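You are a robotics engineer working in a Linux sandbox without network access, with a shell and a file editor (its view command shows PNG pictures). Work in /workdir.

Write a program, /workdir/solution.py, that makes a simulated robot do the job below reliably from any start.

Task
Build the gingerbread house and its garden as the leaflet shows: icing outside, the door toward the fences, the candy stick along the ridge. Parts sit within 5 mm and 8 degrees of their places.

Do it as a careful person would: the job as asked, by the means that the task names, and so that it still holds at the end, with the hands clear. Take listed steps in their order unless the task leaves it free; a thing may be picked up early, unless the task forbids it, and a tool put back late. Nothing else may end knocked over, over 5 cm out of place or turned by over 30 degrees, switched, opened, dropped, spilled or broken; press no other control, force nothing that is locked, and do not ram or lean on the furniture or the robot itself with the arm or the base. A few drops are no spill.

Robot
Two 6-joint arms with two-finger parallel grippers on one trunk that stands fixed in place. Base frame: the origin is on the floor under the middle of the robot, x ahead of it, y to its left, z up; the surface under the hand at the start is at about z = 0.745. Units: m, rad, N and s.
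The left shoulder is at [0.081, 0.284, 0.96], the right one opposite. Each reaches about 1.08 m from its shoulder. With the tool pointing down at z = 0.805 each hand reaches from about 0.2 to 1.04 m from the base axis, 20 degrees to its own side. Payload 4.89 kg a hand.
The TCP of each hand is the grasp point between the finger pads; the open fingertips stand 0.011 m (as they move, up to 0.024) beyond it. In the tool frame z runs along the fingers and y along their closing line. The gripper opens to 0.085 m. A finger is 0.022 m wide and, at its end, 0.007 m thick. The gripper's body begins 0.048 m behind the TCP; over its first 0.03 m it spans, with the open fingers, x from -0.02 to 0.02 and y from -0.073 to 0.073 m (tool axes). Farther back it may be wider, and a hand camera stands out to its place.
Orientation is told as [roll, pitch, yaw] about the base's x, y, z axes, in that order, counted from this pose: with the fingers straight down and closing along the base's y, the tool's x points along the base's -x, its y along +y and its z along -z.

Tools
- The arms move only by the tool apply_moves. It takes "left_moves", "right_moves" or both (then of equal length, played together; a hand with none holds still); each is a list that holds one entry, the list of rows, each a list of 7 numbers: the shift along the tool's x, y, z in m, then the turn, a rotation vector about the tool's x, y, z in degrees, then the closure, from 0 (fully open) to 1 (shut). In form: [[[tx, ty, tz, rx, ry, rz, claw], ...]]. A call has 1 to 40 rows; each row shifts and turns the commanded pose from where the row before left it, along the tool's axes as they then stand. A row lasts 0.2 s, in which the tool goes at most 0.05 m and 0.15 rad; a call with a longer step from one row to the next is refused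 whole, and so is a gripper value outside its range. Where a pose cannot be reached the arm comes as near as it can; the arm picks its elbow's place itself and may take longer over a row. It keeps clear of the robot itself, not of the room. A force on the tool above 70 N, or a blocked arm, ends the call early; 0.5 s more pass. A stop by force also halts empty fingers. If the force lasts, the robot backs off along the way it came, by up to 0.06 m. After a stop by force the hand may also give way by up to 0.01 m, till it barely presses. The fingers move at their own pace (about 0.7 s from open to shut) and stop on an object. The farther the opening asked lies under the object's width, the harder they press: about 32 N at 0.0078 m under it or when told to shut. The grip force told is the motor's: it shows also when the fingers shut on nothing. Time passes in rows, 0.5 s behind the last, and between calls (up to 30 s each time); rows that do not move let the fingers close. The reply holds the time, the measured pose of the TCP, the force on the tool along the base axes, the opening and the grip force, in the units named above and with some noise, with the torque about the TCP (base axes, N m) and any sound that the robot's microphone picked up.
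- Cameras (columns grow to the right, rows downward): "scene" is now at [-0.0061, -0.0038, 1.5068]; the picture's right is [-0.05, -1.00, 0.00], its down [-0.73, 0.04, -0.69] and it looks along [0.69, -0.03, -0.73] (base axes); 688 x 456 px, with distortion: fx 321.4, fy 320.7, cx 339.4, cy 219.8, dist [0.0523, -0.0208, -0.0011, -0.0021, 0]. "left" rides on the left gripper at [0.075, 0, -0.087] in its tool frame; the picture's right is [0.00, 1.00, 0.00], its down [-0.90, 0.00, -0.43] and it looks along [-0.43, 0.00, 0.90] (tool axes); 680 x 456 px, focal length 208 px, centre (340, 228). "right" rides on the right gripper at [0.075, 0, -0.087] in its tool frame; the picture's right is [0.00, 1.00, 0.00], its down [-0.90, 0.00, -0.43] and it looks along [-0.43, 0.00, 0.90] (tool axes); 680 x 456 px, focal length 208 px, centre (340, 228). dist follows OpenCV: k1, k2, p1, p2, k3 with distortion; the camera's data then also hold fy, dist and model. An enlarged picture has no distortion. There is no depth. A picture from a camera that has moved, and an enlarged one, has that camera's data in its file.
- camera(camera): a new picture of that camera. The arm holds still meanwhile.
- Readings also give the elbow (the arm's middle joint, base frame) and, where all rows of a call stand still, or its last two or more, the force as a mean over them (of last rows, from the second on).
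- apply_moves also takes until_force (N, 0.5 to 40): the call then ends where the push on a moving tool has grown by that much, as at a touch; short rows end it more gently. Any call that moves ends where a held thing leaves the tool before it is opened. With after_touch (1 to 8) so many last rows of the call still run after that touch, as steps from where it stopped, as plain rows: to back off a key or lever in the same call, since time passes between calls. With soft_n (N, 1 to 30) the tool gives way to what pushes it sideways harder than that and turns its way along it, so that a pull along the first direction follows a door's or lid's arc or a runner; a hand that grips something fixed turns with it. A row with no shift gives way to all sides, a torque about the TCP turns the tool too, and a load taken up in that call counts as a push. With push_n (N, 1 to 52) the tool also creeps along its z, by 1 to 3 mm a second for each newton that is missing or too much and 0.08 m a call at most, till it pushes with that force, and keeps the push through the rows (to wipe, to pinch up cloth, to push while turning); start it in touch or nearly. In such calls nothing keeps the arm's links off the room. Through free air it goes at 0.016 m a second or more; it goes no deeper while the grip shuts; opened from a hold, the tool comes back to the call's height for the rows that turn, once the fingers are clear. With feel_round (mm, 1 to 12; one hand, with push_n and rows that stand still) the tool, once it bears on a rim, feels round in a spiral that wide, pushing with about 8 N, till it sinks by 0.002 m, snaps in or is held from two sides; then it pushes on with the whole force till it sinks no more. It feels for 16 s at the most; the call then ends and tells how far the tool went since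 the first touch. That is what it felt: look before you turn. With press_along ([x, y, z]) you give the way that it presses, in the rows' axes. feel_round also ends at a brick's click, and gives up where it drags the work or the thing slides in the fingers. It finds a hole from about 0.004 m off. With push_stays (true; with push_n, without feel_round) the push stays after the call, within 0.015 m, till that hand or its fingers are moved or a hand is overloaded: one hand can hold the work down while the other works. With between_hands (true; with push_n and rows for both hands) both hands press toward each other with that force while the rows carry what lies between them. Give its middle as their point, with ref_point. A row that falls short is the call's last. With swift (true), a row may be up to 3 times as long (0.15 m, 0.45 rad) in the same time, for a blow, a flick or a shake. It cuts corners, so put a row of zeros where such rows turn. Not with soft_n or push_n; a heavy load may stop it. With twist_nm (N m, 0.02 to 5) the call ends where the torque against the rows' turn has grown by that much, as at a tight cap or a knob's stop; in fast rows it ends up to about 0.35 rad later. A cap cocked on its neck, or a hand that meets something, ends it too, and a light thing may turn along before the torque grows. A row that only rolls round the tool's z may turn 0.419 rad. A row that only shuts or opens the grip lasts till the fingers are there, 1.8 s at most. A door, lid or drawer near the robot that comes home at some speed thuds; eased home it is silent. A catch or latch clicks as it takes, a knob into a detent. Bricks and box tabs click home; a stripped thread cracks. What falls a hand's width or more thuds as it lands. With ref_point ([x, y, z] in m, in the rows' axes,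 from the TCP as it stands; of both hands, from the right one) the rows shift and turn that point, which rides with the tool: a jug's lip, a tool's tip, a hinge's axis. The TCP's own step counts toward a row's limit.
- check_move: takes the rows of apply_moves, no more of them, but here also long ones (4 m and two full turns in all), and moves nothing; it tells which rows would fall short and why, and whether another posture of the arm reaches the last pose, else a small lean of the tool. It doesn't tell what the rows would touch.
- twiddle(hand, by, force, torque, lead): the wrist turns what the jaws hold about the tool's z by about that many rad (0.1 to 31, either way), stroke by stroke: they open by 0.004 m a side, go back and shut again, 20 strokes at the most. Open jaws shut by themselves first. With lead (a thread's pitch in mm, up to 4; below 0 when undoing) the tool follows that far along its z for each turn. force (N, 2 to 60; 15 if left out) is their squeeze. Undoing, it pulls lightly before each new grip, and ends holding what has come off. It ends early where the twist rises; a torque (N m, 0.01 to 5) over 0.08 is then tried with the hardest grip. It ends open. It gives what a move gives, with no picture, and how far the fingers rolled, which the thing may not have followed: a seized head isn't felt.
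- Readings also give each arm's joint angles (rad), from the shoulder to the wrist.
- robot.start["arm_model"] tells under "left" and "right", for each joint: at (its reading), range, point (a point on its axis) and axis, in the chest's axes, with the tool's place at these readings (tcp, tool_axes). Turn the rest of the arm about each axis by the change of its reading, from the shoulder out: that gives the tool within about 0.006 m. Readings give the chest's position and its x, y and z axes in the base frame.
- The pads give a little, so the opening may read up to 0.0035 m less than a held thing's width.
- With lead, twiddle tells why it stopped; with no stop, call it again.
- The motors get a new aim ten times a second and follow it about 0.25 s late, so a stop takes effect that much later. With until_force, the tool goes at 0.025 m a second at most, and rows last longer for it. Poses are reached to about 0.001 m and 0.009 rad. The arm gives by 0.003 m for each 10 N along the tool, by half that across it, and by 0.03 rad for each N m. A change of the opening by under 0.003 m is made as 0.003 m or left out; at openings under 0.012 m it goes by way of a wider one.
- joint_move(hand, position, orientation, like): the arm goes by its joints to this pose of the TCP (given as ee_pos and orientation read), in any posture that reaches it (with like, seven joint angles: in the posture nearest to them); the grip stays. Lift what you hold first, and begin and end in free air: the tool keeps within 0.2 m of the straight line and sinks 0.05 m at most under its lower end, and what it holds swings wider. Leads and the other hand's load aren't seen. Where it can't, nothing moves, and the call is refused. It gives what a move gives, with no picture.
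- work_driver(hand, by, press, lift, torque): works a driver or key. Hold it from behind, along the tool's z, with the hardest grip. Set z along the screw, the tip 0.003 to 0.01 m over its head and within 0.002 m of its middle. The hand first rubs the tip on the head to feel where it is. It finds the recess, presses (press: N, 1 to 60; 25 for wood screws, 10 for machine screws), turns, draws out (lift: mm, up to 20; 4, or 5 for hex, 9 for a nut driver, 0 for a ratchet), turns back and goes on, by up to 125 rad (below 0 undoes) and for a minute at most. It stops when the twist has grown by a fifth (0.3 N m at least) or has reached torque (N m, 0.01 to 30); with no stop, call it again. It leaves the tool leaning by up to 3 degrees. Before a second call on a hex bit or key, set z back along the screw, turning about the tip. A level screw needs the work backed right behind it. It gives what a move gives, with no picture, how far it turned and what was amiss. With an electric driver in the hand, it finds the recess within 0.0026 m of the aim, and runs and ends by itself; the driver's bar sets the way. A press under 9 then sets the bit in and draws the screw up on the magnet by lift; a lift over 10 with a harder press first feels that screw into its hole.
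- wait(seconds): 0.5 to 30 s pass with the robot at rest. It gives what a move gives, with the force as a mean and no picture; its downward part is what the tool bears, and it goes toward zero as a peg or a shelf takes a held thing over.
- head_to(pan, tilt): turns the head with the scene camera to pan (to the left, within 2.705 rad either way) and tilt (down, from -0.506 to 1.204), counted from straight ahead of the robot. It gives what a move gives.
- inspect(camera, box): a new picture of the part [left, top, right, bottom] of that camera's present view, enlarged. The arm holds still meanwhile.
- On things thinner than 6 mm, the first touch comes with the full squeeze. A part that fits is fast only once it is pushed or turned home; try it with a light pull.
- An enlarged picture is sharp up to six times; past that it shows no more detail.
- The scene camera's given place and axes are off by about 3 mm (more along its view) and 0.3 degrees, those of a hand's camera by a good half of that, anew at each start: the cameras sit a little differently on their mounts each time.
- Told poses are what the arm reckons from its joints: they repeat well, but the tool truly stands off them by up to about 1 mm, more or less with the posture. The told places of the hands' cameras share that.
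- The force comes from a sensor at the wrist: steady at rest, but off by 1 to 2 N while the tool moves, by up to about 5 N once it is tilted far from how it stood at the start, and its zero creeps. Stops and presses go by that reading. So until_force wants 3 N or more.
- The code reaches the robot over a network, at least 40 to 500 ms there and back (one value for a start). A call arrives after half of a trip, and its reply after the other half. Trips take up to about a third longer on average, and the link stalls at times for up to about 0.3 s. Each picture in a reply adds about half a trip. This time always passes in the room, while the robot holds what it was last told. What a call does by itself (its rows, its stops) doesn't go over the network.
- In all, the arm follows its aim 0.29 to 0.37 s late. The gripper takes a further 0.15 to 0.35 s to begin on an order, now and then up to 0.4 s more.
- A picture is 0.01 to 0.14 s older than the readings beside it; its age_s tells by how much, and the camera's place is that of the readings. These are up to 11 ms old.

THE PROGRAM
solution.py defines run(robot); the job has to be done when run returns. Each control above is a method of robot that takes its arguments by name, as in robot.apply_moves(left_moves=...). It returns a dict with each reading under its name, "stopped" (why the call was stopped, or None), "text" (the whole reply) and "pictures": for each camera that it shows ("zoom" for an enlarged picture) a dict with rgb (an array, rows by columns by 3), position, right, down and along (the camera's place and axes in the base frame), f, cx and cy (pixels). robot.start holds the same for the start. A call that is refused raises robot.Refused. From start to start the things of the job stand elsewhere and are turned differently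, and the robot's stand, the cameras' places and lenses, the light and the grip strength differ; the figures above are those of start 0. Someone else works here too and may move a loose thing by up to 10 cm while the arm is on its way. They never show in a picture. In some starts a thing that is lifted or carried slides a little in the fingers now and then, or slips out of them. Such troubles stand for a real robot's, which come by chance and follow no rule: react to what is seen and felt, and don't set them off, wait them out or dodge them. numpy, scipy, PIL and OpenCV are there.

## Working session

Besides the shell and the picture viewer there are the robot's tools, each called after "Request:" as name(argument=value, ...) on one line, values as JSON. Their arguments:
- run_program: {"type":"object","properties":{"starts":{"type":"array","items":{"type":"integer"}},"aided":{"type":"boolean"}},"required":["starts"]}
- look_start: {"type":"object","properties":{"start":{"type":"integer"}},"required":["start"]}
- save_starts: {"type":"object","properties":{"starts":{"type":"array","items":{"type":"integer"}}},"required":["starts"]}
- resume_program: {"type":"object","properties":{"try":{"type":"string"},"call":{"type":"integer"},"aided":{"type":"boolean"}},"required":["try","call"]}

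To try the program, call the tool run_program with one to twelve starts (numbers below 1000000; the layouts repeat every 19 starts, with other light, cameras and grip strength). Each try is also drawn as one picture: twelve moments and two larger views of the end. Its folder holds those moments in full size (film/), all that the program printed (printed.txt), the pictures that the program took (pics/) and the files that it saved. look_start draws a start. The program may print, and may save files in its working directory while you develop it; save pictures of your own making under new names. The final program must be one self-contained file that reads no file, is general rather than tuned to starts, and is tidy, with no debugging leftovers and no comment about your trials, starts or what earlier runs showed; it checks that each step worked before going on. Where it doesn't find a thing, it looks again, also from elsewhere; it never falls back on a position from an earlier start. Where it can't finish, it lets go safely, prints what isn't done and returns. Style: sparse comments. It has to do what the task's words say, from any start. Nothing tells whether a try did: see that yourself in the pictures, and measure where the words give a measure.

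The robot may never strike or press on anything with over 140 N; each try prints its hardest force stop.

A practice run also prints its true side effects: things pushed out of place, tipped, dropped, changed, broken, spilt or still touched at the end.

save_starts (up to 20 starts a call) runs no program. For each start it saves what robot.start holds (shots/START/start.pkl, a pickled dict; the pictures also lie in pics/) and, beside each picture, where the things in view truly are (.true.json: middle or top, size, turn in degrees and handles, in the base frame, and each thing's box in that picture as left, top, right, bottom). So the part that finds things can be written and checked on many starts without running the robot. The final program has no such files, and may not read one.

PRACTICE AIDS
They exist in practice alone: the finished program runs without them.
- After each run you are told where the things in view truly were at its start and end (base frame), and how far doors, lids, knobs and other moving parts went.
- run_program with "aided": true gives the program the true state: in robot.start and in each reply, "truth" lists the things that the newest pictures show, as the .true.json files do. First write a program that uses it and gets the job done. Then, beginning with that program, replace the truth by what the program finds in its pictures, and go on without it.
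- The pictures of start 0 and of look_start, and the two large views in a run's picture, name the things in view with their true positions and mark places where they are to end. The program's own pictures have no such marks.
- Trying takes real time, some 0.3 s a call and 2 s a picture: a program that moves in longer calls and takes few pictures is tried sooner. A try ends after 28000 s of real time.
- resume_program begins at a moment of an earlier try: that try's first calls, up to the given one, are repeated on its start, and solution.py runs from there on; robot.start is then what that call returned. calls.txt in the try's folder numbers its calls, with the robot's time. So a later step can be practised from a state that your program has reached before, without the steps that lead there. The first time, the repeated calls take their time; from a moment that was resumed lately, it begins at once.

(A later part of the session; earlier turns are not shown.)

```bash
cd /workdir; cat dev/src/c_vision.py dev/src/d_arm.py
```

```text
# ---------------------------------------------------------------- fitting shapes to pictures

def slack(mm, deg):
    """Expected error of a pose: along and about its three axes."""
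    return np.r_[np.broadcast_to(mm, 3) * MM, np.broadcast_to(deg, 3) * DEG]


class View:
    """One picture, with the parts of the robot that stood in its way."""

    def __init__(self, picture, camera):
        axes = np.array([picture["right"], picture["down"], picture["along"]]).T
        self.told = frame(Rotation.from_matrix(axes).as_matrix(), picture["position"])
        self.camera, self.pose, self.error = camera, self.told @ camera.pose, slack(0.25, 0.04)
        self.f, self.centre = picture["f"], np.array([picture["cx"], picture["cy"]]) - 0.5
        self.rgb = cv2.GaussianBlur(np.asarray(picture["rgb"], np.float32) / camera.cast, (0, 0), 0.8)
        self.size = np.array(self.rgb.shape[1::-1])
        self.hands, self.balls, self.closed = [], np.zeros((0, 4)), {}

    def project(self, points):
        q = carry(inv(self.pose), points)
        return self.centre + self.f * q[..., :2] / np.maximum(q[..., 2:], 1e-3)

    def rays(self, uv):
        uv = np.asarray(uv, float)
        return unit(np.append((uv - self.centre) / self.f, np.ones_like(uv[..., :1]), -1)) @ self.pose[:3, :3].T

    def at_height(self, uv, z):
        d, eye = self.rays(uv), self.pose[:3, 3]
        return eye + d * (z - eye[2]) / np.minimum(d[..., 2:], -1e-3)

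    def shows(self, uv, margin=2):
        return ((uv > margin) & (uv < self.size - 1 - margin)).all(-1)

    def colours(self, uv):
        grid = np.asarray(uv, np.float32).reshape(len(uv), -1, 2)
        found = cv2.remap(self.rgb, grid, None, cv2.INTER_LINEAR, borderMode=cv2.BORDER_REPLICATE)
        return found.reshape(*uv.shape[:-1], 3)

    def pixels_per_mm(self, point):
        return self.f * MM / np.linalg.norm(point - self.pose[:3, 3])

    def gingerbread(self, point):
        """The picture's brownness, with the icing of things as far off as the point filled in."""
        size = 2 * int(np.clip(3.5 * self.pixels_per_mm(point), 2, 12)) + 1
        if size not in self.closed:
            self.closed[size] = cv2.morphologyEx(brownness(self.rgb).astype(np.float32), cv2.MORPH_CLOSE, disc(size))
        return self.closed[size]

    def covered_by(self, bodies):
        covered = np.zeros(self.rgb.shape[:2], np.uint8)
        for body in [*bodies, *self.hands]:
            tris = carry(body.pose, body.shape.tris)
            tris = tris[(carry(inv(self.pose), tris)[..., 2] > 0.01).all(1)]
            for triangle in self.project(tris).round().astype(np.int32):
                cv2.fillConvexPoly(covered, triangle, 1)
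        return cv2.dilate(covered, np.ones((5, 5))) > 0

    def sees(self, points, blockers):
        eye = self.pose[:3, 3]
        seen = self.shows(self.project(points), 3) & ((points - eye) @ self.pose[:3, 2] > 0.02)
        seen[seen] = ~hidden(eye, points[seen], [*blockers, *self.hands], self.balls)
        return seen


def disc(pixels):
    return cv2.getStructuringElement(cv2.MORPH_ELLIPSE, (int(pixels) | 1,) * 2)


def brownness(rgb):
    """1 for gingerbread, -0.6 for the table, whose brown is paler but deepens in the shade, -1 for all else."""
    r, g, b = np.moveaxis(np.log(rgb + 4), -1, 0)
    depth = r - g + 0.15 * (np.maximum(r, 4.4) - 5.1)
    return np.where((r - g > 0.2) & (r - g < 0.95) & (g - b > 0.25), np.clip((depth - 0.35) / 0.05, -0.6, 1), -1)


def has_colour(rgb, colour):
    r, g, b = np.moveaxis(np.log(rgb + 4), -1, 0)
    rg, gb = r - g, g - b
    if colour == "red":
        return (rg > 0.62) & (gb < 0.28)
    if colour == "green":
        return (rg < -0.22) & (gb > 0.18)
    if colour == "brown":
        return brownness(rgb) > 0
    if colour == "pink":
        return (rg > 0.17) & (gb < 0.3 * rg) & (r > np.log(70))
    if colour == "blue":
        return (rg + gb < 0) & (rg > -0.3)
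    return (abs(rg) < 0.17) & (abs(gb) < 0.19) & (g > np.log(70))


class Body:
    """A shape at a pose, with the error that the pose may have about a pivot in its own frame."""

    def __init__(self, shape, pose, error=slack(0, 0), pivot=None):
        self.shape, self.pose, self.error = shape, pose, error
        self.pivot = np.eye(4) if pivot is None else pivot
        self.score, self.count, self.spread = 0.0, 0, error

    @property
    def middle(self):
        return carry(self.pose, self.shape.middle)

    @property
    def corners(self):
        return carry(self.pose, self.shape.corners)


def hidden(eye, points, bodies, balls=np.zeros((0, 4))):
    rays = points - eye
    ranges, centres = np.linalg.norm(rays, axis=1), balls[:, :3] - eye
    nearest = np.clip(unit(rays) @ centres.T, 0, ranges[:, None])[..., None] * unit(rays)[:, None]
    out = (np.linalg.norm(nearest - centres, axis=2) < balls[:, 3]).any(1)
    for body in bodies:
        middle = body.middle - eye
        near = np.flatnonzero(~out & (np.linalg.norm(np.cross(rays, middle), axis=1) < body.shape.radius * ranges))
        if len(near):
            tris = carry(body.pose, body.shape.tris) - eye
            tris = tris[np.einsum("ij,ij->i", body.shape.facing @ body.pose[:3, :3].T, tris[:, 0]) < -1e-5]
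            tris = tris[abs(np.linalg.det(tris)) > 1e-14]
            w = np.einsum("nk,tkj->jnt", rays[near], np.linalg.inv(tris), optimize=True)
            out[near] = ((w.min(0) >= 0) & (w.sum(0) > 1 + 0.8 * MM / ranges[near, None])).any(1)
    return out


def edge_samples(view, body, blockers, spacing):
    """Points on the body's edges that the view shows, their normals in the picture, and tones."""
    eye = carry(inv(body.pose), view.pose[:3, 3])
    a, b, n1, n2, inward, tone, flags = body.shape.edges.transpose(1, 0, 2)
    sight = unit(eye - (a + b) / 2)
    f1, f2 = (n1 * sight).sum(1), (n2 * sight).sum(1)
    outline = f1 * f2 < 0
    crease = (np.minimum(f1, f2) > 0.12) & (flags[:, :2].any(1))
    ends = np.stack([carry(body.pose, a), carry(body.pose, b)])
    length = np.linalg.norm(np.diff(view.project(ends), axis=0)[0], axis=1)
    ahead = (carry(inv(view.pose), ends)[..., 2] > 0.02).all(0)
    count = np.where((outline | crease) & ahead & (length > 2.5), np.clip(length / spacing, 1, 80).round(), 0)
    e = np.repeat(np.arange(len(a)), count.astype(int))
    t = (np.arange(len(e)) - np.searchsorted(e, e) + 0.5) / count[e]
    local = a[e] + t[:, None] * (b - a)[e]
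    keep = view.sees(carry(body.pose, local), blockers)
    e, local = e[keep], local[keep]

    # A rounded edge shows where the line of sight grazes it, or at the middle of its rounding.
    out = unit(n1 + n2)[e]
    graze = unit(np.cross((b - a)[e], eye - local))
    graze *= np.sign((graze * out).sum(1))[:, None]
    depth = 1 / np.maximum((out * n1[e]).sum(1), 0.7)
    local = local + flags[e, 2:] * (np.where(outline[e, None], graze, out) - out * depth[:, None])

    uv = view.project(carry(body.pose, local))
    along = unit(view.project(carry(body.pose, local + 1e-4 * unit(b - a)[e])) - uv)
    normal = np.c_[-along[:, 1], along[:, 0]]
    side = view.project(carry(body.pose, local + 1e-4 * unit(inward[e]))) - uv
    normal *= np.where((normal * side).sum(1) < 0, -1, 1)[:, None]
    return carry(body.pose, local), uv, normal, tone[e] * (outline[e] | (flags[e, 0] > 0))[:, None]


def edge_strength(view, uv, normal, tone, reach):
    """How strongly the picture changes across each sample's edge, from -reach to reach pixels."""
    steps = np.arange(-reach - 1, reach + 2)[None, :, None]
    along = np.c_[normal[:, 1], -normal[:, 0]][:, None]
    lanes = [view.colours(uv[:, None] + steps * normal[:, None] + k * along) for k in (-1.5, 0, 1.5)]
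    profile = sum(lanes) / 3
    change = (profile[:, 2:] - profile[:, :-2]) / 2
    strength = np.linalg.norm(change, axis=2)
    strength -= 0.7 * np.linalg.norm(lanes[2] - lanes[0], axis=2)[:, 1:-1] / 3
    agree = (unit(change) * unit(tone)[:, None]).sum(2)
    strength *= np.where(tone.any(1)[:, None], np.clip(0.4 + 3 * agree, 0, 1), 1)
    return np.maximum(strength, 0)


def edge_peaks(strength):
    """Offsets and weights (0 to 1) of the local maxima; the weight is 0 where there is none."""
    lo, mid, hi = strength[:, :-2], strength[:, 1:-1], strength[:, 2:]
    curve = np.minimum(lo - 2 * mid + hi, -1e-6)
    offset = np.arange(mid.shape[1]) - mid.shape[1] // 2 + np.clip((lo - hi) / (2 * curve), -0.5, 0.5)
    return offset, ((mid >= lo) & (mid > hi)) * np.clip((mid - 1.5) / (mid + 6), 0, 1)


def pixel_rates(view, points, normal, pivot):
    """Pixels along the normals per unit twist of the points about the pivot."""
    q = carry(inv(view.pose), points)
    g = np.c_[normal, -(normal * q[:, :2]).sum(1) / q[:, 2]] * (view.f / q[:, 2:])
    g = g @ view.pose[:3, :3].T @ pivot[:3, :3]
    return np.c_[g, np.cross(carry(inv(pivot), points), g)]


def moved(pose, pivot, twist):
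    return pivot @ to_pose(twist) @ inv(pivot) @ pose


def search(views, body, blockers):
    """The twist within the body's error at which its edges meet the pictures' edges best."""
    tables = []
    for view in views:
        points, uv, normal, tone = edge_samples(view, body, [body, *blockers], 7)
        if len(uv) > 5:
            pick = np.linspace(0, len(uv) - 1, min(len(uv), 350)).astype(int)
            rates = pixel_rates(view, points[pick], normal[pick], body.pose @ body.pivot) * body.error
            span = np.percentile(np.linalg.norm(rates, axis=1), 80)
            reach = int(np.clip(2.5 * span, 4, 90))
            weights = edge_peaks(edge_strength(view, uv[pick], normal[pick], tone[pick], reach + 1))[1]
            tables.append((rates, np.pad(weights, ((0, 0), (1, 1))), span))
    if not tables:
        return np.zeros(6)
    rng = np.random.default_rng(0)
    tries = rng.normal(size=(4000, 6))
    for scale in (0.3, 0.2, 0.12, 0.07, 0.04):
        score, total = 0, 0
        for rates, weights, span in tables:
            width = max(1, int(round(span * scale)))
            table = sum(maximum_filter1d(weights, 2 * w + 1, axis=1) for w in (width, width // 2))
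            table[:, [0, -1]] = table.mean()
            index = np.clip((tries @ rates.T).round().astype(int) + table.shape[1] // 2, 0, table.shape[1] - 1)
            score = score + table[np.arange(len(table)), index].sum(1)
            total += len(table)
        best = tries[np.argsort(0.004 * (tries ** 2).sum(1) - score / total)[:60]]
        tries = np.vstack([best, np.repeat(best, 25, 0) + scale * rng.normal(size=(1500, 6))])
    return best[0] * body.error


def refine(views, bodies, blockers=(), cameras=(), start=(), widths=(2.5, 1.6, 1.0, 0.8)):
    """Moves the bodies, the views and the cameras' mounts, each within its error, till the edges agree."""
    things = [*bodies, *cameras, *views]
    span = {thing: slice(6 * k, 6 * k + 6) for k, thing in enumerate(things)}
    starts = {thing: thing.pose for thing in things}
    pivots = {**starts, **{body: body.pose @ body.pivot for body in bodies}}
    error = np.concatenate([thing.error for thing in things]) + 1e-9
    x = np.r_[start, np.zeros(len(error) - len(start))]
    info = np.diag(error ** -2)

    def place():
        for thing in things:
            thing.pose = moved(starts[thing], pivots[thing], x[span[thing]])
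        for view in views:
            if view.camera in cameras:
                view.pose = view.pose @ to_pose(x[span[view.camera]])

    for width in widths:
        place()
        rows = []
        for view in views:
            for k, body in enumerate(bodies):
                points, uv, normal, tone = edge_samples(view, body, [*bodies, *blockers], 5)
                if len(uv):
                    rates = np.zeros((len(uv), len(x)))
                    rates[:, span[body]] = pixel_rates(view, points, normal, pivots[body])
                    rates[:, span[view]] = -pixel_rates(view, points, normal, pivots[view])
                    if view.camera in cameras:
                        rates[:, span[view.camera]] = rates[:, span[view]]
                    grain = np.hypot(0.8, 0.2 * MM * view.f / np.linalg.norm(points - view.pose[:3, 3], axis=1))
                    peaks = edge_peaks(edge_strength(view, uv, normal, tone, int(5 * width) + 2))
                    rows.append((rates, *peaks, grain, np.full(len(uv), k)))
        if not rows:
            break
        rates, offset, weight, grain, owner = (np.concatenate(column) for column in zip(*rows))
        step = np.zeros(len(x))
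        for _ in range(8):
            miss = (offset - (rates @ step)[:, None]) / grain[:, None]
            match = weight * np.exp(-0.5 * (miss / width) ** 2)
            pick = np.arange(len(match)), match.argmax(1)
            w = match[pick] / (2 * grain) ** 2
            info = rates.T @ (rates * w[:, None]) + np.diag(error ** -2)
            pull = rates.T @ (w * offset[pick]) - x / error ** 2
            step = error * np.linalg.solve(info * np.outer(error, error), pull * error)
        x += step
        agree = (weight > 0.12) & (abs(miss) < 1.3)
        for k, body in enumerate(bodies):
            body.count = int((owner == k).sum())
            body.score = agree[owner == k].any(1).sum() / max(body.count, 8)
    place()
    spread = error * np.sqrt(np.diag(np.linalg.inv(info * np.outer(error, error))))
    for body in bodies:
        body.spread = spread[span[body]]


def locate(views, body, blockers=()):
    """Fits one body, leaving the views where they are."""
    fixed = [copy(view) for view in views]
    for view in fixed:
        view.error = slack(0.1, 0.015)
    refine(fixed, [body], blockers, start=search(views, body, blockers))
    return body


def colour_match(views, body, blockers=()):
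    """The share of the body's visible surface that has its colour, averaged over its colours."""
    local, owner = body.shape.surface
    pick = np.random.default_rng(0).permutation(len(local))[:900]
    points, owner = carry(body.pose, local[pick]), owner[pick]
    facing, colours = body.shape.facing[owner] @ body.pose[:3, :3].T, body.shape.colours[owner]
    hits = {}
    for view in views:
        seen = (facing * unit(view.pose[:3, 3] - points)).sum(1) > 0.25
        seen[seen] = view.sees(points[seen], [body, *blockers])
        for colour in set(colours[seen]):
            uv = view.project(points[seen & (colours == colour)])
            if colour == "brown":
                found = view.gingerbread(body.middle)[tuple(uv.round().astype(int).T[::-1])] > -0.2
            else:
                found = has_colour(view.colours(uv), colour)
            hits.setdefault(colour, []).extend(found)
    shares = [np.mean(found) for found in hits.values() if len(found) > 3]
    return np.mean(shares) if shares else 0.0


def silhouette_poses(views, shape, point, known, ground):
    """Poses near a point, turned any way, in which a shape covers most of the gingerbread that is not known."""
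    rng = np.random.default_rng(0)
    layers = []
    for view in views:
        layer = view.gingerbread(point) * ~view.covered_by(known)
        layers.append(np.pad(cv2.GaussianBlur(layer, (0, 0), view.pixels_per_mm(point)), 1))

    def worth(turns, middles, samples):
        local, owner = shape.surface
        pick, R = rng.permutation(len(local))[:samples], turns.as_matrix()
        points = (local[pick] - shape.middle) @ R.transpose(0, 2, 1) + middles[:, None]
        sunk = np.clip((ground(points) - points[..., 2]) / (3 * MM), 0, 1)
        total = -0.5 * sunk.mean(1)
        for view, layer in zip(views, layers):
            u, v = np.clip(view.project(points).round().astype(int) + 1, 0, view.size + 1).transpose(2, 0, 1)
            shown = np.maximum(unit(view.pose[:3, 3] - point) @ R @ shape.facing[owner[pick]].T, 0)
            total += (layer[v, u] * shown * (1 - sunk)).mean(1) / len(views)
        return total

    turns, middles = Rotation.random(8000, random_state=0), point + rng.normal(size=(8000, 3)) * 0.01
    values = worth(turns, middles, 120)
    for scale in 0.8 ** np.arange(12):
        parent = np.repeat(np.argsort(-values)[:int(16 + 90 * scale ** 2)], 30)
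        steps = rng.normal(size=(len(parent), 6)) * slack(4, 10) * scale
        steps[::30] = 0
        turns, middles = Rotation.from_rotvec(steps[:, 3:]) * turns[parent], middles[parent] + steps[:, :3]
        values = worth(turns, middles, int(120 / scale ** 0.7))
        best = values.reshape(-1, 30).argmax(1) + np.arange(0, len(parent), 30)
        turns, middles, values = turns[best], middles[best], values[best]
    return [frame(R, middle) @ shift(-shape.middle) for R, middle in zip(turns.as_matrix(), middles)]


class Camera:
    """Its pose is the correction from where the camera is told to be to where it is."""

    def __init__(self, robot, name, picture, arms):
        self.robot, self.name, self.arms = robot, name, arms
        self.arm = next((arm for arm in arms if arm.name == name), None)
        self.pose, self.cast = np.eye(4), np.ones(3, np.float32)
        self.error = slack((2, 2, 2.5), 0.2) if self.arm else slack((3, 3, 5), 0.3)
        self.whole = View(picture, self)
        self.mount = inv(self.arm.pose) @ self.whole.told if self.arm else None

    def balance(self, views, base):
        """Scales the colours so that the base's top is the same white for every camera."""
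        top = carry(base.pose, np.mgrid[-0.11:0.11:0.01, -0.09:0.09:0.01, 0.01:0.011].reshape(3, -1).T)
        rgb = np.vstack([view.colours(view.project(top))[view.sees(top, [])] for view in views])
        cast = np.percentile(rgb, 65, axis=0).astype(np.float32) / 215
        self.cast = self.cast * cast
        for view in views:
            view.rgb /= cast

    def look(self, points):
        """An enlarged picture that takes in the points."""
        if self.arm:
            self.whole.pose = self.arm.pose @ self.mount
        size = self.whole.size
        uv = np.clip(self.whole.project(points), 0, size)
        half = np.clip(max(np.ptp(uv, axis=0) / size) * 0.53, 1 / 12, 0.5) * size
        centre = np.clip((uv.min(0) + uv.max(0)) / 2, half, size - half)
        box = [int(round(side)) for side in (*(centre - half), *(centre + half))]
        picture = self.robot.inspect(camera=self.name, box=box)["pictures"]["zoom"]
        view = View(picture, self)
        view.hands = [Body(gripper_shape(round(arm.width / 0.004) * 0.004, arm is not self.arm), arm.pose)
                      for arm in self.arms]
        view.balls = np.vstack([arm.balls(arm.pose) for arm in self.arms if arm is not self.arm])
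        return view


# ---------------------------------------------------------------- an arm

UPPER_ARM, FOREARM, WRIST_ASIDE, WRIST_LINK, HAND = 0.425, 0.392, 0.134, 0.1, 0.242
STRETCH, SPIN, OPEN = 0.811, 2.98, 0.085


class Trouble(Exception):
    """A step did not go as planned."""


class Mishap(Trouble):
    """A step failed that may work when it is done another way."""


class Arm:
    """A posture is the wrist's place, then its pitch, its sideways bend and its spin."""

    def __init__(self, robot, name):
        self.robot, self.name = robot, name
        self.side = 1 if name == "left" else -1
        self.shoulder = np.array([0.06, 0.42 * self.side, 0.96])
        self.home = at(490, 440 * self.side, 1100, 26 * self.side) @ turn(X, -32 * DEG * self.side) @ DOWN
        self.read(robot.start)
        self.opening, self.load, self.grasp, self.hold = OPEN, None, None, None

    def read(self, reply):
        angles, position = reply[self.name + "_orientation"], reply[self.name + "_ee_pos"]
        self.pose = frame(Rotation.from_euler("xyz", angles).as_matrix(), position) @ DOWN
        self.width = reply[self.name + "_grip_width"]
        self.squeeze = reply[self.name + "_grip_force"]
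        self.force = np.array(reply.get(self.name + "_mean force", reply[self.name + "_ft_force"]))

    def axes(self, wrist):
        x, y, _ = wrist - self.shoulder
        pan = np.arctan2(y, x) + self.side * np.arcsin(min(WRIST_ASIDE / np.hypot(x, y), 1))
        return np.array([np.cos(pan), np.sin(pan), 0]), np.array([-np.sin(pan), np.cos(pan), 0])

    def posture(self, T):
        x, z = T[:3, 0], T[:3, 2]
        wrist = T[:3, 3] - HAND * z
        out, across = self.axes(wrist)
        link = unit(np.cross(z, across))
        return np.r_[wrist, np.arctan2(-link[2], link @ out), np.arccos(np.clip(z @ across, -1, 1)),
                     np.arctan2(x @ np.cross(link, z), -x @ link)]

    def pose_of(self, q):
        out, across = self.axes(q[:3])
        link = np.cos(q[3]) * out - np.sin(q[3]) * Z
        z = np.cos(q[4]) * across + np.sin(q[4]) * np.cross(across, link)
        x = np.sin(q[5]) * np.cross(link, z) - np.cos(q[5]) * link
        return frame(np.c_[x, np.cross(z, x), z], q[:3] + HAND * z)

    def span(self, q):
        """From the shoulder to the forearm's end: outward and upward."""
        v = q[:3] - self.shoulder
        return np.array([v @ self.axes(q[:3])[0] - WRIST_LINK * np.cos(q[3]), v[2] + WRIST_LINK * np.sin(q[3])])

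    def spare(self, T):
        """Reach to spare at a pose; negative where the arm cannot take it."""
        q = self.posture(T)
        span = self.span(q)
        if abs(q[5]) > SPIN or not 0.3 < q[4] < 2.8 or not -2.0 < q[3] < 1.1 or span[0] < 0.2:
            return -1.0
        return STRETCH - np.linalg.norm(span)

    def drawn_in(self, q, spare=0.002):
        """The posture, moved toward the shoulder as far as the reach asks."""
        q = q.copy()
        for _ in range(3):
            out, up = self.span(q)
            excess = out - np.sqrt(max((STRETCH - spare) ** 2 - up ** 2, 0.1))
            q[:3] -= max(excess, 0) * unit((q[:3] - self.shoulder) * (1, 1, 0))
        return q

    def balls(self, T):
        """Centres and radii of balls that fill the arm from its elbow to its hand."""
        q = self.posture(T)
        out, across = self.axes(q[:3])
        inward, span = -self.side * across, self.span(q)
        reach = min(np.linalg.norm(span), STRETCH)
        lean = np.arctan2(*span) - np.arccos((UPPER_ARM ** 2 + reach ** 2 - FOREARM ** 2) / (2 * UPPER_ARM * reach))
        elbow = self.shoulder + UPPER_ARM * (np.sin(lean) * out + np.cos(lean) * Z)
        end = self.shoulder + span[0] * out + span[1] * Z
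        knee = end + WRIST_ASIDE * inward
        link, z = unit(q[:3] - knee), T[:3, 2]
        links = [(elbow, end, 14), (end - 0.03 * inward, knee, 6), (knee - 0.03 * link, q[:3], 5),
                 (q[:3] - 0.03 * z, q[:3] + 0.08 * z, 5)]
        centres = np.vstack([np.linspace(a, b, count) for a, b, count in links])
        return np.c_[centres, np.full(len(centres), 0.05)]

    def follow(self, poses, **options):
        """Plays the poses as rows; tells whether a stop ended them early."""
        claw = float(np.clip(1 - self.opening / OPEN, 0, 1))
        for k in range(0, len(poses), 40):
            way = [self.pose] + poses[k:k + 40]
            steps = [to_twist(inv(a) @ b) for a, b in zip(way, way[1:])]
            rows = [[*map(float, d[:3]), *map(float, d[3:] / DEG), claw] for d in steps]
            reply = self.robot.apply_moves(**{self.name + "_moves": [rows]}, **options)
            self.read(reply)
            log(self, reply, options)  # DEV
            if reply["stopped"]:
                return True
            distance, angle = gap(way[-1], self.pose)
            if any("out of reach" in key for key in reply) or distance > 0.012 or angle > 0.05:
                raise Mishap("the arm fell short")
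        return False

    def go(self, T, step=0.04, **options):
        return self.follow(line(self.pose, T, step), **options)

    def lower(self, T, point, step, up=Z, **options):
        """Brings a point of the tool over its place at pose T, and down to it; small turns would jolt it."""
        way = carry(T, point) - carry(self.pose, point)
        down = (way @ up) * up
        across = int(np.linalg.norm(way - down) / 0.004) + 1
        n = max(int(np.linalg.norm(down) / step) + 1, across)
        shifts = [(way - down) * min(k / across, 1) + down * min(k / n, 1) for k in range(1, n + 4)]
        return self.follow([shift(by) @ self.pose for by in shifts], **options)

    def rise(self, height, step=0.004, up=Z):
        return self.go(self.pose_of(self.drawn_in(self.posture(shift(up * height) @ self.pose), 0)), step)

    def turn_to(self, T, within=0.009):
        if gap(self.pose, T)[1] > within:
            self.go(T, 0.008, until_force=5)

    def grip(self, opening):
        self.opening = opening
        self.follow([self.pose])

    def pinch(self, grasp):
        """Closes on a part. The full squeeze crushes a biscuit, so the fingers feel their way onto it."""
        if grasp.squeeze:
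            return self.grip(grasp.squeeze)
        self.grip(grasp.width + 0.2 * MM)
        for k in range(12):
            closed = self.width
            least = grasp.width - 0.5 * MM if k < 8 and closed > grasp.width - 0.55 * MM else 0
            self.grip(min(closed + 4 * MM, OPEN))
            self.grip(max(closed - (0.75 + 0.07 * k) * MM, least))
            if self.squeeze > min(1.6, 2 - 0.12 * k) or self.width < grasp.width - 3.6 * MM:
                return

    def release(self):
        self.load = self.hold = None
        self.grip(self.grasp.release)

    def holds(self):
        if self.squeeze < 0.7:
            self.read(self.robot.wait(seconds=0.5))
        return self.squeeze >= 0.7

    def sweep(self, postures):
        """Poses along straight lines between postures, short enough for rows."""
        poses = []
        for a, b in zip(postures, postures[1:]):
            fine = [self.pose_of(a + (b - a) * t) for t in np.linspace(0, 1, 7)]
            worst = np.max([gap(A, B) for A, B in zip(fine, fine[1:])], axis=0) * 6
            n = int(np.ceil(max(worst / (0.042, 0.13)) - 0.02))
            poses += [self.pose_of(a + (b - a) * k / n) for k in range(1, n + 1)]
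        return poses
```

```bash
cd /workdir; cat dev/src/e_world.py
```

```text
# ---------------------------------------------------------------- what stands where

CELL = 4 * MM
GRID = np.stack(np.meshgrid(np.arange(0.3, 1.15, CELL), np.arange(-0.8, 0.7, CELL)), -1)
COUNTS = {kind: sum(kind == other for other, _ in SLOTS["base"]) for kind, _ in SLOTS["base"]}
ICED = {"gable": (26, 14, 80), "side": (34, 14, 50), "roof": (30, -58, 58)}
HEAD_OVER_HEELS = at(0, 0, 55) @ turn(Y, np.pi)

# The colours that give loose parts away; for each, the least width of a blob and its least and most area in mm.
GIVEAWAYS = [("roof", "green"), ("lollipop", "red"), ("candy", "pink")] + [(kind, "brown") for kind in (*OUTLINES, "roof")]
BLOBS = {"red": (2.5, 90, 700), "green": (2.5, 70, 600), "pink": (1, 40, 700), "brown": (4, 200, 12000)}


def plan_view(views, z):
    points = np.dstack([GRID, np.full(GRID.shape[:2], z)])
    rgb = np.zeros(points.shape, np.float32)
    for view in views:
        uv = view.project(points)
        rgb[view.shows(uv)] = view.colours(uv)[view.shows(uv)]
    return rgb


def matches(layer, patches, yaws, count):
    """The best places of a pattern of rectangles (x0, x1, y0, y1, weight) in a plan view."""
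    half = int(max(np.hypot(max(-x0, x1), max(-y0, y1)) for x0, x1, y0, y1, _ in patches) * MM / CELL)
    padded = np.pad(layer.astype(np.float32), half)
    cells = np.stack(np.meshgrid(*[np.arange(-half, half + 1) * CELL / MM] * 2), -1)
    scores = []
    for yaw in yaws:
        x, y = np.moveaxis(cells @ turn(Z, yaw * DEG)[:2, :2], -1, 0)
        pattern = np.zeros(x.shape, np.float32)
        for x0, x1, y0, y1, weight in patches:
            pattern[(x > x0) & (x < x1) & (y > y0) & (y < y1)] = weight
        scores.append(cv2.matchTemplate(padded, pattern / pattern[pattern > 0].sum(), cv2.TM_CCORR))
    best, which, found = np.max(scores, 0), np.argmax(scores, 0), []
    for _ in range(count):
        k = np.unravel_index(best.argmax(), best.shape)
        found.append(shift(*GRID[k], FLOOR) @ turn(Z, yaws[which[k]] * DEG))
        best[np.linalg.norm(GRID - GRID[k], axis=2) < 0.2] = -np.inf
    return found


def around(centre, radius, low, high):
    return np.array([(centre[0] + x, centre[1] + y, z) for x in (-radius, radius) for y in (-radius, radius)
                     for z in (low, high)])


def level(T):
    return shift(*T[:2, 3], FLOOR) @ turn(Z, yaw_of(T))


def likenesses(kind, pose):
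    """The poses in which a part looks the same as at this one."""
    yaws = {"lollipop": range(0, 360, 15), "gable": (0,), "side": (0,)}.get(kind, (0, 180))
    rolls = (0, -25, 25) if kind == "candy" else (0,)
    return [pose @ at(0, 0, 0, yaw) @ turn(Y, roll * DEG) for yaw in yaws for roll in rolls]


class Part(Body):
    """Its board is the one that it stands in; its goal is the leaflet's place that it fills."""

    def __init__(self, kind, pose, board=None):
        super().__init__(SHAPES[kind], pose)
        self.kind, self.board, self.goal = kind, board, None
        self.mark, self.match, self.studied, self.plain = None, 0.0, False, kind in ICED

    def expect(self, mm, deg):
        """Sets the error of the pose about the part's middle; round parts have none about their axis."""
        self.error = slack(mm, deg) * {"lollipop": (1, 1, 1, 1, 1, 0), "candy": (1, 1, 1, 1, 0, 1)}.get(self.kind, 1)
        self.pivot = shift(0, 0, HEAD_AT) if self.kind == "lollipop" else shift(self.shape.middle)
        return self

    def fit(self, views, blockers):
        locate(views, self, blockers)
        self.match = colour_match(views, self, blockers)
        return self.score + self.match

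    def refit(self, views, blockers, errors):
        """Fits within ever wider errors; a wider one has to do clearly better."""
        start, best = self.pose, None
        for error in errors:
            trial = copy(self)
            trial.pose, trial.error = start, error
            trial.fit(views, blockers)
            note('     try', fmt(inv(start) @ trial.pose), round(trial.score, 2), round(trial.match, 2), trial.count)  # DEV
            if best is None or trial.score + trial.match / 3 > best.score + best.match / 3 + 0.04:
                best = trial
        vars(self).update(vars(best))
        return self.seen

    def fit_slot(self, views, blockers):
        """Fits a part that sits in its slot, or has been knocked askew in it."""
        if self.kind in ("roof", "candy"):
            errors = [((0.7, 3, 0.7), 0.8), ((1.5, 9, 1.2), 2)]
        elif self.kind == "lollipop":
            errors = [((0.5, 0.35, 0.2), 2)]
        else:
            errors = [((0.5, 0.35, 0.2), (1.2, 0.3, 0.5)), ((0.8, 0.7, 0.4), (6, 2, 1.5))]
        errors = [self.expect(*error).error for error in errors]
        if self.kind not in ("roof", "candy"):
            self.pivot = shift(0, 0, 0.005)
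        return self.refit(views, blockers, errors)

    @property
    def seen(self):
        return bool(self.score > 0.72 and self.count > 40 or self.score > 0.45 and self.score + self.match > 1.05)

    def sits_at(self, pose):
        if self.kind in ("lollipop", "candy"):
            axis = 2 if self.kind == "lollipop" else 1
            angle = np.arccos(min(abs(pose[:3, axis] @ self.pose[:3, axis]), 1))
        else:
            angle = min(gap(self.pose, T)[1] for T in likenesses(self.kind, pose))
        return np.linalg.norm(carry(pose, self.shape.middle) - self.middle) < 3.3 * MM and angle < 6 * DEG

    def read_icing(self, views, blockers):
        """Turns the pose to have the icing upright on the right face, and tells the door from the window."""
        (width, low, high), plate = ICED[self.kind], plate_of(self.kind)
        x, z = np.mgrid[-width:width, low:high].reshape(2, -1)
        faces = {}
        for y in (-4, 4):
            points = carry(self.pose @ plate, np.c_[x, np.full(len(x), y), z] * MM)
            shown = [(view, view.sees(points, [self, *blockers])) for view in views
                     if y * unit(view.pose[:3, 3] - self.middle) @ (self.pose @ plate)[:3, 1] > 1]
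            if sum(seen.sum() for _, seen in shown) > 0.35 * len(x):
                rgb = np.vstack([view.colours(view.project(points))[seen] for view, seen in shown])
                icing = rgb[:, 2] > 1.6 * np.median(rgb[:, 2]) + 8
                faces[y] = icing.mean(), rgb, np.concatenate([z[seen] for _, seen in shown])[icing]
                note('icing', self.kind, y, len(rgb), round(faces[y][0], 3), has_colour(rgb, "red").sum(), has_colour(rgb, "green").sum(), icing.any() and round(faces[y][2].mean(), 1))  # DEV
        if not faces:
            return
        y = max(faces, key=lambda y: faces[y][0])
        share, rgb, heights = faces[y]
        if (y > 0) == (share > 0.1):
            self.pose = self.pose @ plate @ at(0, 0, 0, 180) @ inv(plate)
        self.plain = share <= 0.1
        if self.kind == "side":
            self.mark = "windows"
            if not self.plain and heights.mean() < 27.5:
                self.pose = self.pose @ HEAD_OVER_HEELS
        elif self.kind == "gable" and not self.plain:
            red, green = (has_colour(rgb, colour).sum() for colour in ("red", "green"))
            self.mark = "door" if red > green + 3 else "window" if green > red + 3 else None
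            self.plain = not self.mark


class World:
    def __init__(self):
        self.boards, self.leaflet, self.parts, self.last_seen, self.dismissed = {}, None, [], {}, []

    def others(self, part=None):
        return [body for body in (*self.parts, *self.boards.values()) if body is not part]

    def missing(self, kind):
        return COUNTS[kind] - sum(part.kind == kind for part in self.parts)

    def forget(self, part):
        self.parts.remove(part)
        self.last_seen[part.kind] = part.pose

    def strays(self):
        """The parts that are on the base but not in their places."""
        base = self.boards["base"]
        return [part for part in self.parts
                if not part.goal and (abs(carry(inv(base.pose), part.middle)) < base.shape.half + Z).all()]

    def unfilled(self, steps=STEPS):
        return [goal for goal in chain(*steps) if all(part.goal is not goal for part in self.parts)]

    def open_goals(self):
        """What is left of the first step that is not done."""
        return next(filter(None, (self.unfilled([step]) for step in STEPS)), [])

    def move_board(self, board, before):
        for part in self.parts:
            if part.board is board:
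                part.pose = board.pose @ inv(before) @ part.pose

    def track(self, views, board, mm, watching=()):
        """Refits a board near its known place, and sets the watching views by it; tells whether it is there."""
        before, blockers = board.pose, self.others(board)
        trial = Body(board.shape, level(before), slack((mm, mm, 0.5), (0.1, 0.1, mm * 0.3)))
        score = locate(views, trial, blockers).score
        for view in watching:
            seen = locate([view], Body(board.shape, trial.pose, slack((3, 3, 0.7), (0.05, 0.05, 0.2))), blockers)
            view.pose = trial.pose @ inv(seen.pose) @ view.pose
        refine([*views, *watching], [trial], blockers, widths=(1.6, 1.0, 0.8))
        note('  board', fmt(inv(before) @ trial.pose), round(trial.score, 2), trial.count, *[fmt(inv(v.told @ v.camera.pose) @ v.pose)[[0, 1, 3, 4]] for v in watching])  # DEV
        there = max(score, trial.score) > 0.66
        if there:
            board.pose = trial.pose
            self.move_board(board, before)
        return there

    def find_boards(self, views, names):
        rgb = plan_view(views, FLOOR + 0.004)
        bright = rgb[..., 1] > 0.75 * np.percentile(rgb[..., 1], 98.5)
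        white, blue = has_colour(rgb, "white"), has_colour(rgb, "blue") & ~bright
        for name in names:
            if name == "base":
                pattern = [(-145, 145, -120, 120, -1.5), (-127, 127, -102, 102, 1)]
                places = matches(white & bright, pattern, np.arange(0, 180, 3), 2)
            else:
                pattern = [(-145, 145, -150, 150, -1.5), (-127, 127, -132, 132, 1)]
                places = matches(blue, pattern + [(*rail, -1) for rail in RAILS[name]], np.arange(0, 360, 3), 3)
            fits = [Body(SHAPES[name], T @ at(0, 0, 0, yaw), slack((6, 6, 3 * (not self.parts)), (0, 0, 1.5)))
                    for T in places for yaw in (0, 180)]
            board = self.boards.get(name)
            standing = [(part.shape, inv(board.pose) @ part.pose) for part in self.parts if board and part.board is board]
            if not self.parts and name != "base":
                standing = [(SHAPES[kind], place) for kind, place in SLOTS[name] if kind in OUTLINES]
            for fit in fits:
                locate(views[1:], fit, [Body(shape, fit.pose @ place) for shape, place in standing])
            best = max(fits, key=lambda fit: fit.score * min(fit.count / 200, 1))
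            note('board', name, fmt(best.pose), np.array([f.score for f in fits]))  # DEV
            if best.score < 0.55:
                raise Trouble(f"the {name} was not found")
            board = self.boards.setdefault(name, best)
            before, board.pose = board.pose, best.pose
            self.move_board(board, before)
        place, = matches(white, [(-240, 240, -25, 50, -1), (-215, 215, 0, 50, 1)], np.arange(-135, -44, 3), 1)
        self.leaflet = locate(views[:1], Body(SHAPES["leaflet"], place, slack((10, 8, 0), (0, 0, 2))))
        note('leaflet', fmt(self.leaflet.pose), self.leaflet.score)  # DEV

    def spots(self, views, colour):
        """Blobs of a colour that no known part accounts for, the largest first."""
        (thinnest, least, most), found = BLOBS[colour], []
        for view in views:
            scale = view.pixels_per_mm(view.at_height(view.centre, TABLE))
            mask = (has_colour(view.rgb, colour) & ~view.covered_by([*self.parts, self.leaflet])).astype(np.uint8)
            mask = cv2.morphologyEx(mask, cv2.MORPH_OPEN, disc(thinnest * scale))
            count, labels = cv2.connectedComponents(cv2.dilate(mask, disc((22 if colour == "pink" else 10) * scale)))
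            for label in range(1, count):
                pixels = np.argwhere((labels == label) & (mask > 0))[:, ::-1]
                area, point = len(pixels) / scale ** 2, view.at_height(pixels.mean(0), FLOOR + 0.01)
                point = view.at_height(pixels.mean(0), self.ground(point[None])[0] + (0.016 if colour == "green" else 0.01))
                if least < area < most and 0.44 < point[0] < 1.05 and abs(point[1]) < 0.7:
                    found.append((area, view, point))
        return [(view, point) for _, view, point in sorted(found, key=lambda spot: -spot[0])]

    def ground(self, points):
        """The height of the table, or of a board on it, under each point."""
        height = np.full(points.shape[:-1], TABLE)
        for board in self.boards.values():
            local = carry(inv(board.pose), points)
            for place, half in board.shape.boxes if (abs(local[..., :2]) < 0.14).all(-1).any() else ():
                over = (abs(local[..., 0] - place[0, 3]) < half[0]) & (abs(local[..., 1] - place[1, 3]) < half[1])
                height[over] = np.maximum(height[over], FLOOR + place[2, 3] + half[2])
        return height

    def guesses(self, kind, colour, views, point, known):
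        """Poses that a loose part may have whose blob is at a point."""
        if colour == "brown":
            poses, error = silhouette_poses(views, SHAPES[kind], point, known, self.ground), (1.5, 3)
        else:
            lying, error = {
                "lollipop": (turn(Y, 94 * DEG) @ shift(0, 0, -HEAD_AT), (2.5, 7)),
                "roof": (at(0, 0, -16), ((2, 2, 1.5), (2, 2, 4))),
                "candy": (np.eye(4), ((3, 14, 4), (4, 0, 5)))}[kind]
            pitches = (0, -30, -60, 25) if kind == "lollipop" and len(views) > 1 else (0,)
            yaws = range(0, 360, 20) if kind == "lollipop" else range(0, 180, 10)
            poses = [shift(point) @ turn(Z, yaw * DEG) @ turn(Y, pitch * DEG) @ lying for yaw in yaws for pitch in pitches]
        return [Part(kind, pose).expect(*error) for pose in poses]

    def rethink(self, part, views):
        """Fits a part afresh that has been fitted poorly."""
        colour = {"lollipop": "red", "candy": "pink"}.get(part.kind, "brown")
        known, blockers = [other for other in self.parts if other is not part], self.others(part)
        guesses = self.guesses(part.kind, colour, views, (part.pose @ part.pivot)[:3, 3], known)
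        best = max(guesses, key=lambda guess: guess.fit(views, blockers))
        best.refit(views, blockers, [best.expect(*error).error for error in ((1, 1.5), (3.5, 6))])
        note('  rethink', part.kind, round(part.score, 2), round(part.match, 2), '->', round(best.score, 2), round(best.match, 2), fmt(inv(part.pose) @ best.pose))  # DEV
        if best.score + best.match > part.score + part.match + 0.05:
            part.pose, part.score, part.match, part.count = best.pose, best.score, best.match, best.count
            part.plain = part.kind in ICED

    def review(self, views, held):
        """Forgets the parts that are gone, and notices what has shifted on top of the house."""
        self.dismissed = []
        for part in [part for part in self.parts if part not in held]:
            trial, on_top = Part(part.kind, part.pose), part.goal and part.kind in ("roof", "candy")
            errors = [trial.expect(*error).error for error in ((1, 1), (4, 5))[:2 if on_top else 1]]
            trial.refit(views, self.others(part), errors)
            note('still', part.kind, round(trial.score, 2), round(trial.match, 2), trial.count)  # DEV
            part.studied = part.studied and not part.plain
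            if trial.count > 25 and (trial.score + trial.match < 0.6 if part.goal else not trial.seen):
                self.forget(part)
            elif on_top and trial.seen and not trial.sits_at(part.pose):
                part.pose, part.board, part.studied = trial.pose, None, False

    def find_parts(self, views):
        """Adds the parts that the views show and that are not known yet: in slots, then loose ones."""
        for name in ("rack", "tray", "base"):
            board = self.boards[name]
            guesses = [Part(kind, board.pose @ place, board) for kind, place in SLOTS[name] + LEDGES * (name == "base")
                       if all(gap(part.pose, board.pose @ place)[0] > 0.01 for part in self.parts)]
            for part in sorted(guesses, key=lambda part: part.middle[0]):
                if self.missing(part.kind) > 0:
                    part.fit_slot(views, self.others())
                    note('slot', name, part.kind, round(part.score, 2), round(part.match, 2), part.count)  # DEV
                    self.parts += [part] * part.seen
        for kind, colour in GIVEAWAYS:
            tried = []
            for view, point in self.spots(views, colour) if self.missing(kind) > 0 else ():
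                if (self.missing(kind) > 0 and len(tried) < (5 if colour == "brown" else 12)
                        and all(np.linalg.norm(point - other) > 0.02 for other in tried * (colour == "brown"))
                        and not hidden(view.pose[:3, 3], point[None], self.parts)[0]):
                    tried.append(point)
                    used = views if colour == "brown" else [view]
                    guesses = self.guesses(kind, colour, used, point, self.parts)
                    best = max(guesses, key=lambda part: part.fit(used, self.others()))
                    best.expect(1.5, 3).fit(views, self.others())
                    note('loose', kind, colour, point / MM, best.middle / MM, best.pose[:3, 2], round(best.score, 2), round(best.match, 2), best.count)  # DEV
                    known = any(other.kind == kind and other.sits_at(best.pose) for other in self.dismissed)
                    if best.seen and not known and (colour != "brown" or best.score > 0.58):
                        self.parts.append(best)
        self.sort_out(views)

    def sort_out(self, views):
        """Reads the walls' icing, and notes which of the leaflet's places are filled."""
        for part in self.parts:
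            if part.plain:
                part.read_icing(views, self.others(part))
            if part.plain and part.kind == "side":
                before = self.last_seen.get("side", part.pose)
                part.pose = max(part.pose, part.pose @ HEAD_OVER_HEELS, key=lambda T: T[2, 2] + T[:3, 0] @ before[:3, 0] / 2)
        for part in self.parts:
            if part.kind == "gable" and part.plain:
                taken = [other.mark for other in self.parts if other.kind == "gable" and not other.plain]
                part.mark = {"door": "window", "window": "door"}[taken[0]] if taken else None
            part.goal = next((goal for step in STEPS for goal in step if goal[:2] == (part.kind, part.mark)
                              and part.sits_at(self.boards["base"].pose @ goal[2])), None)
```

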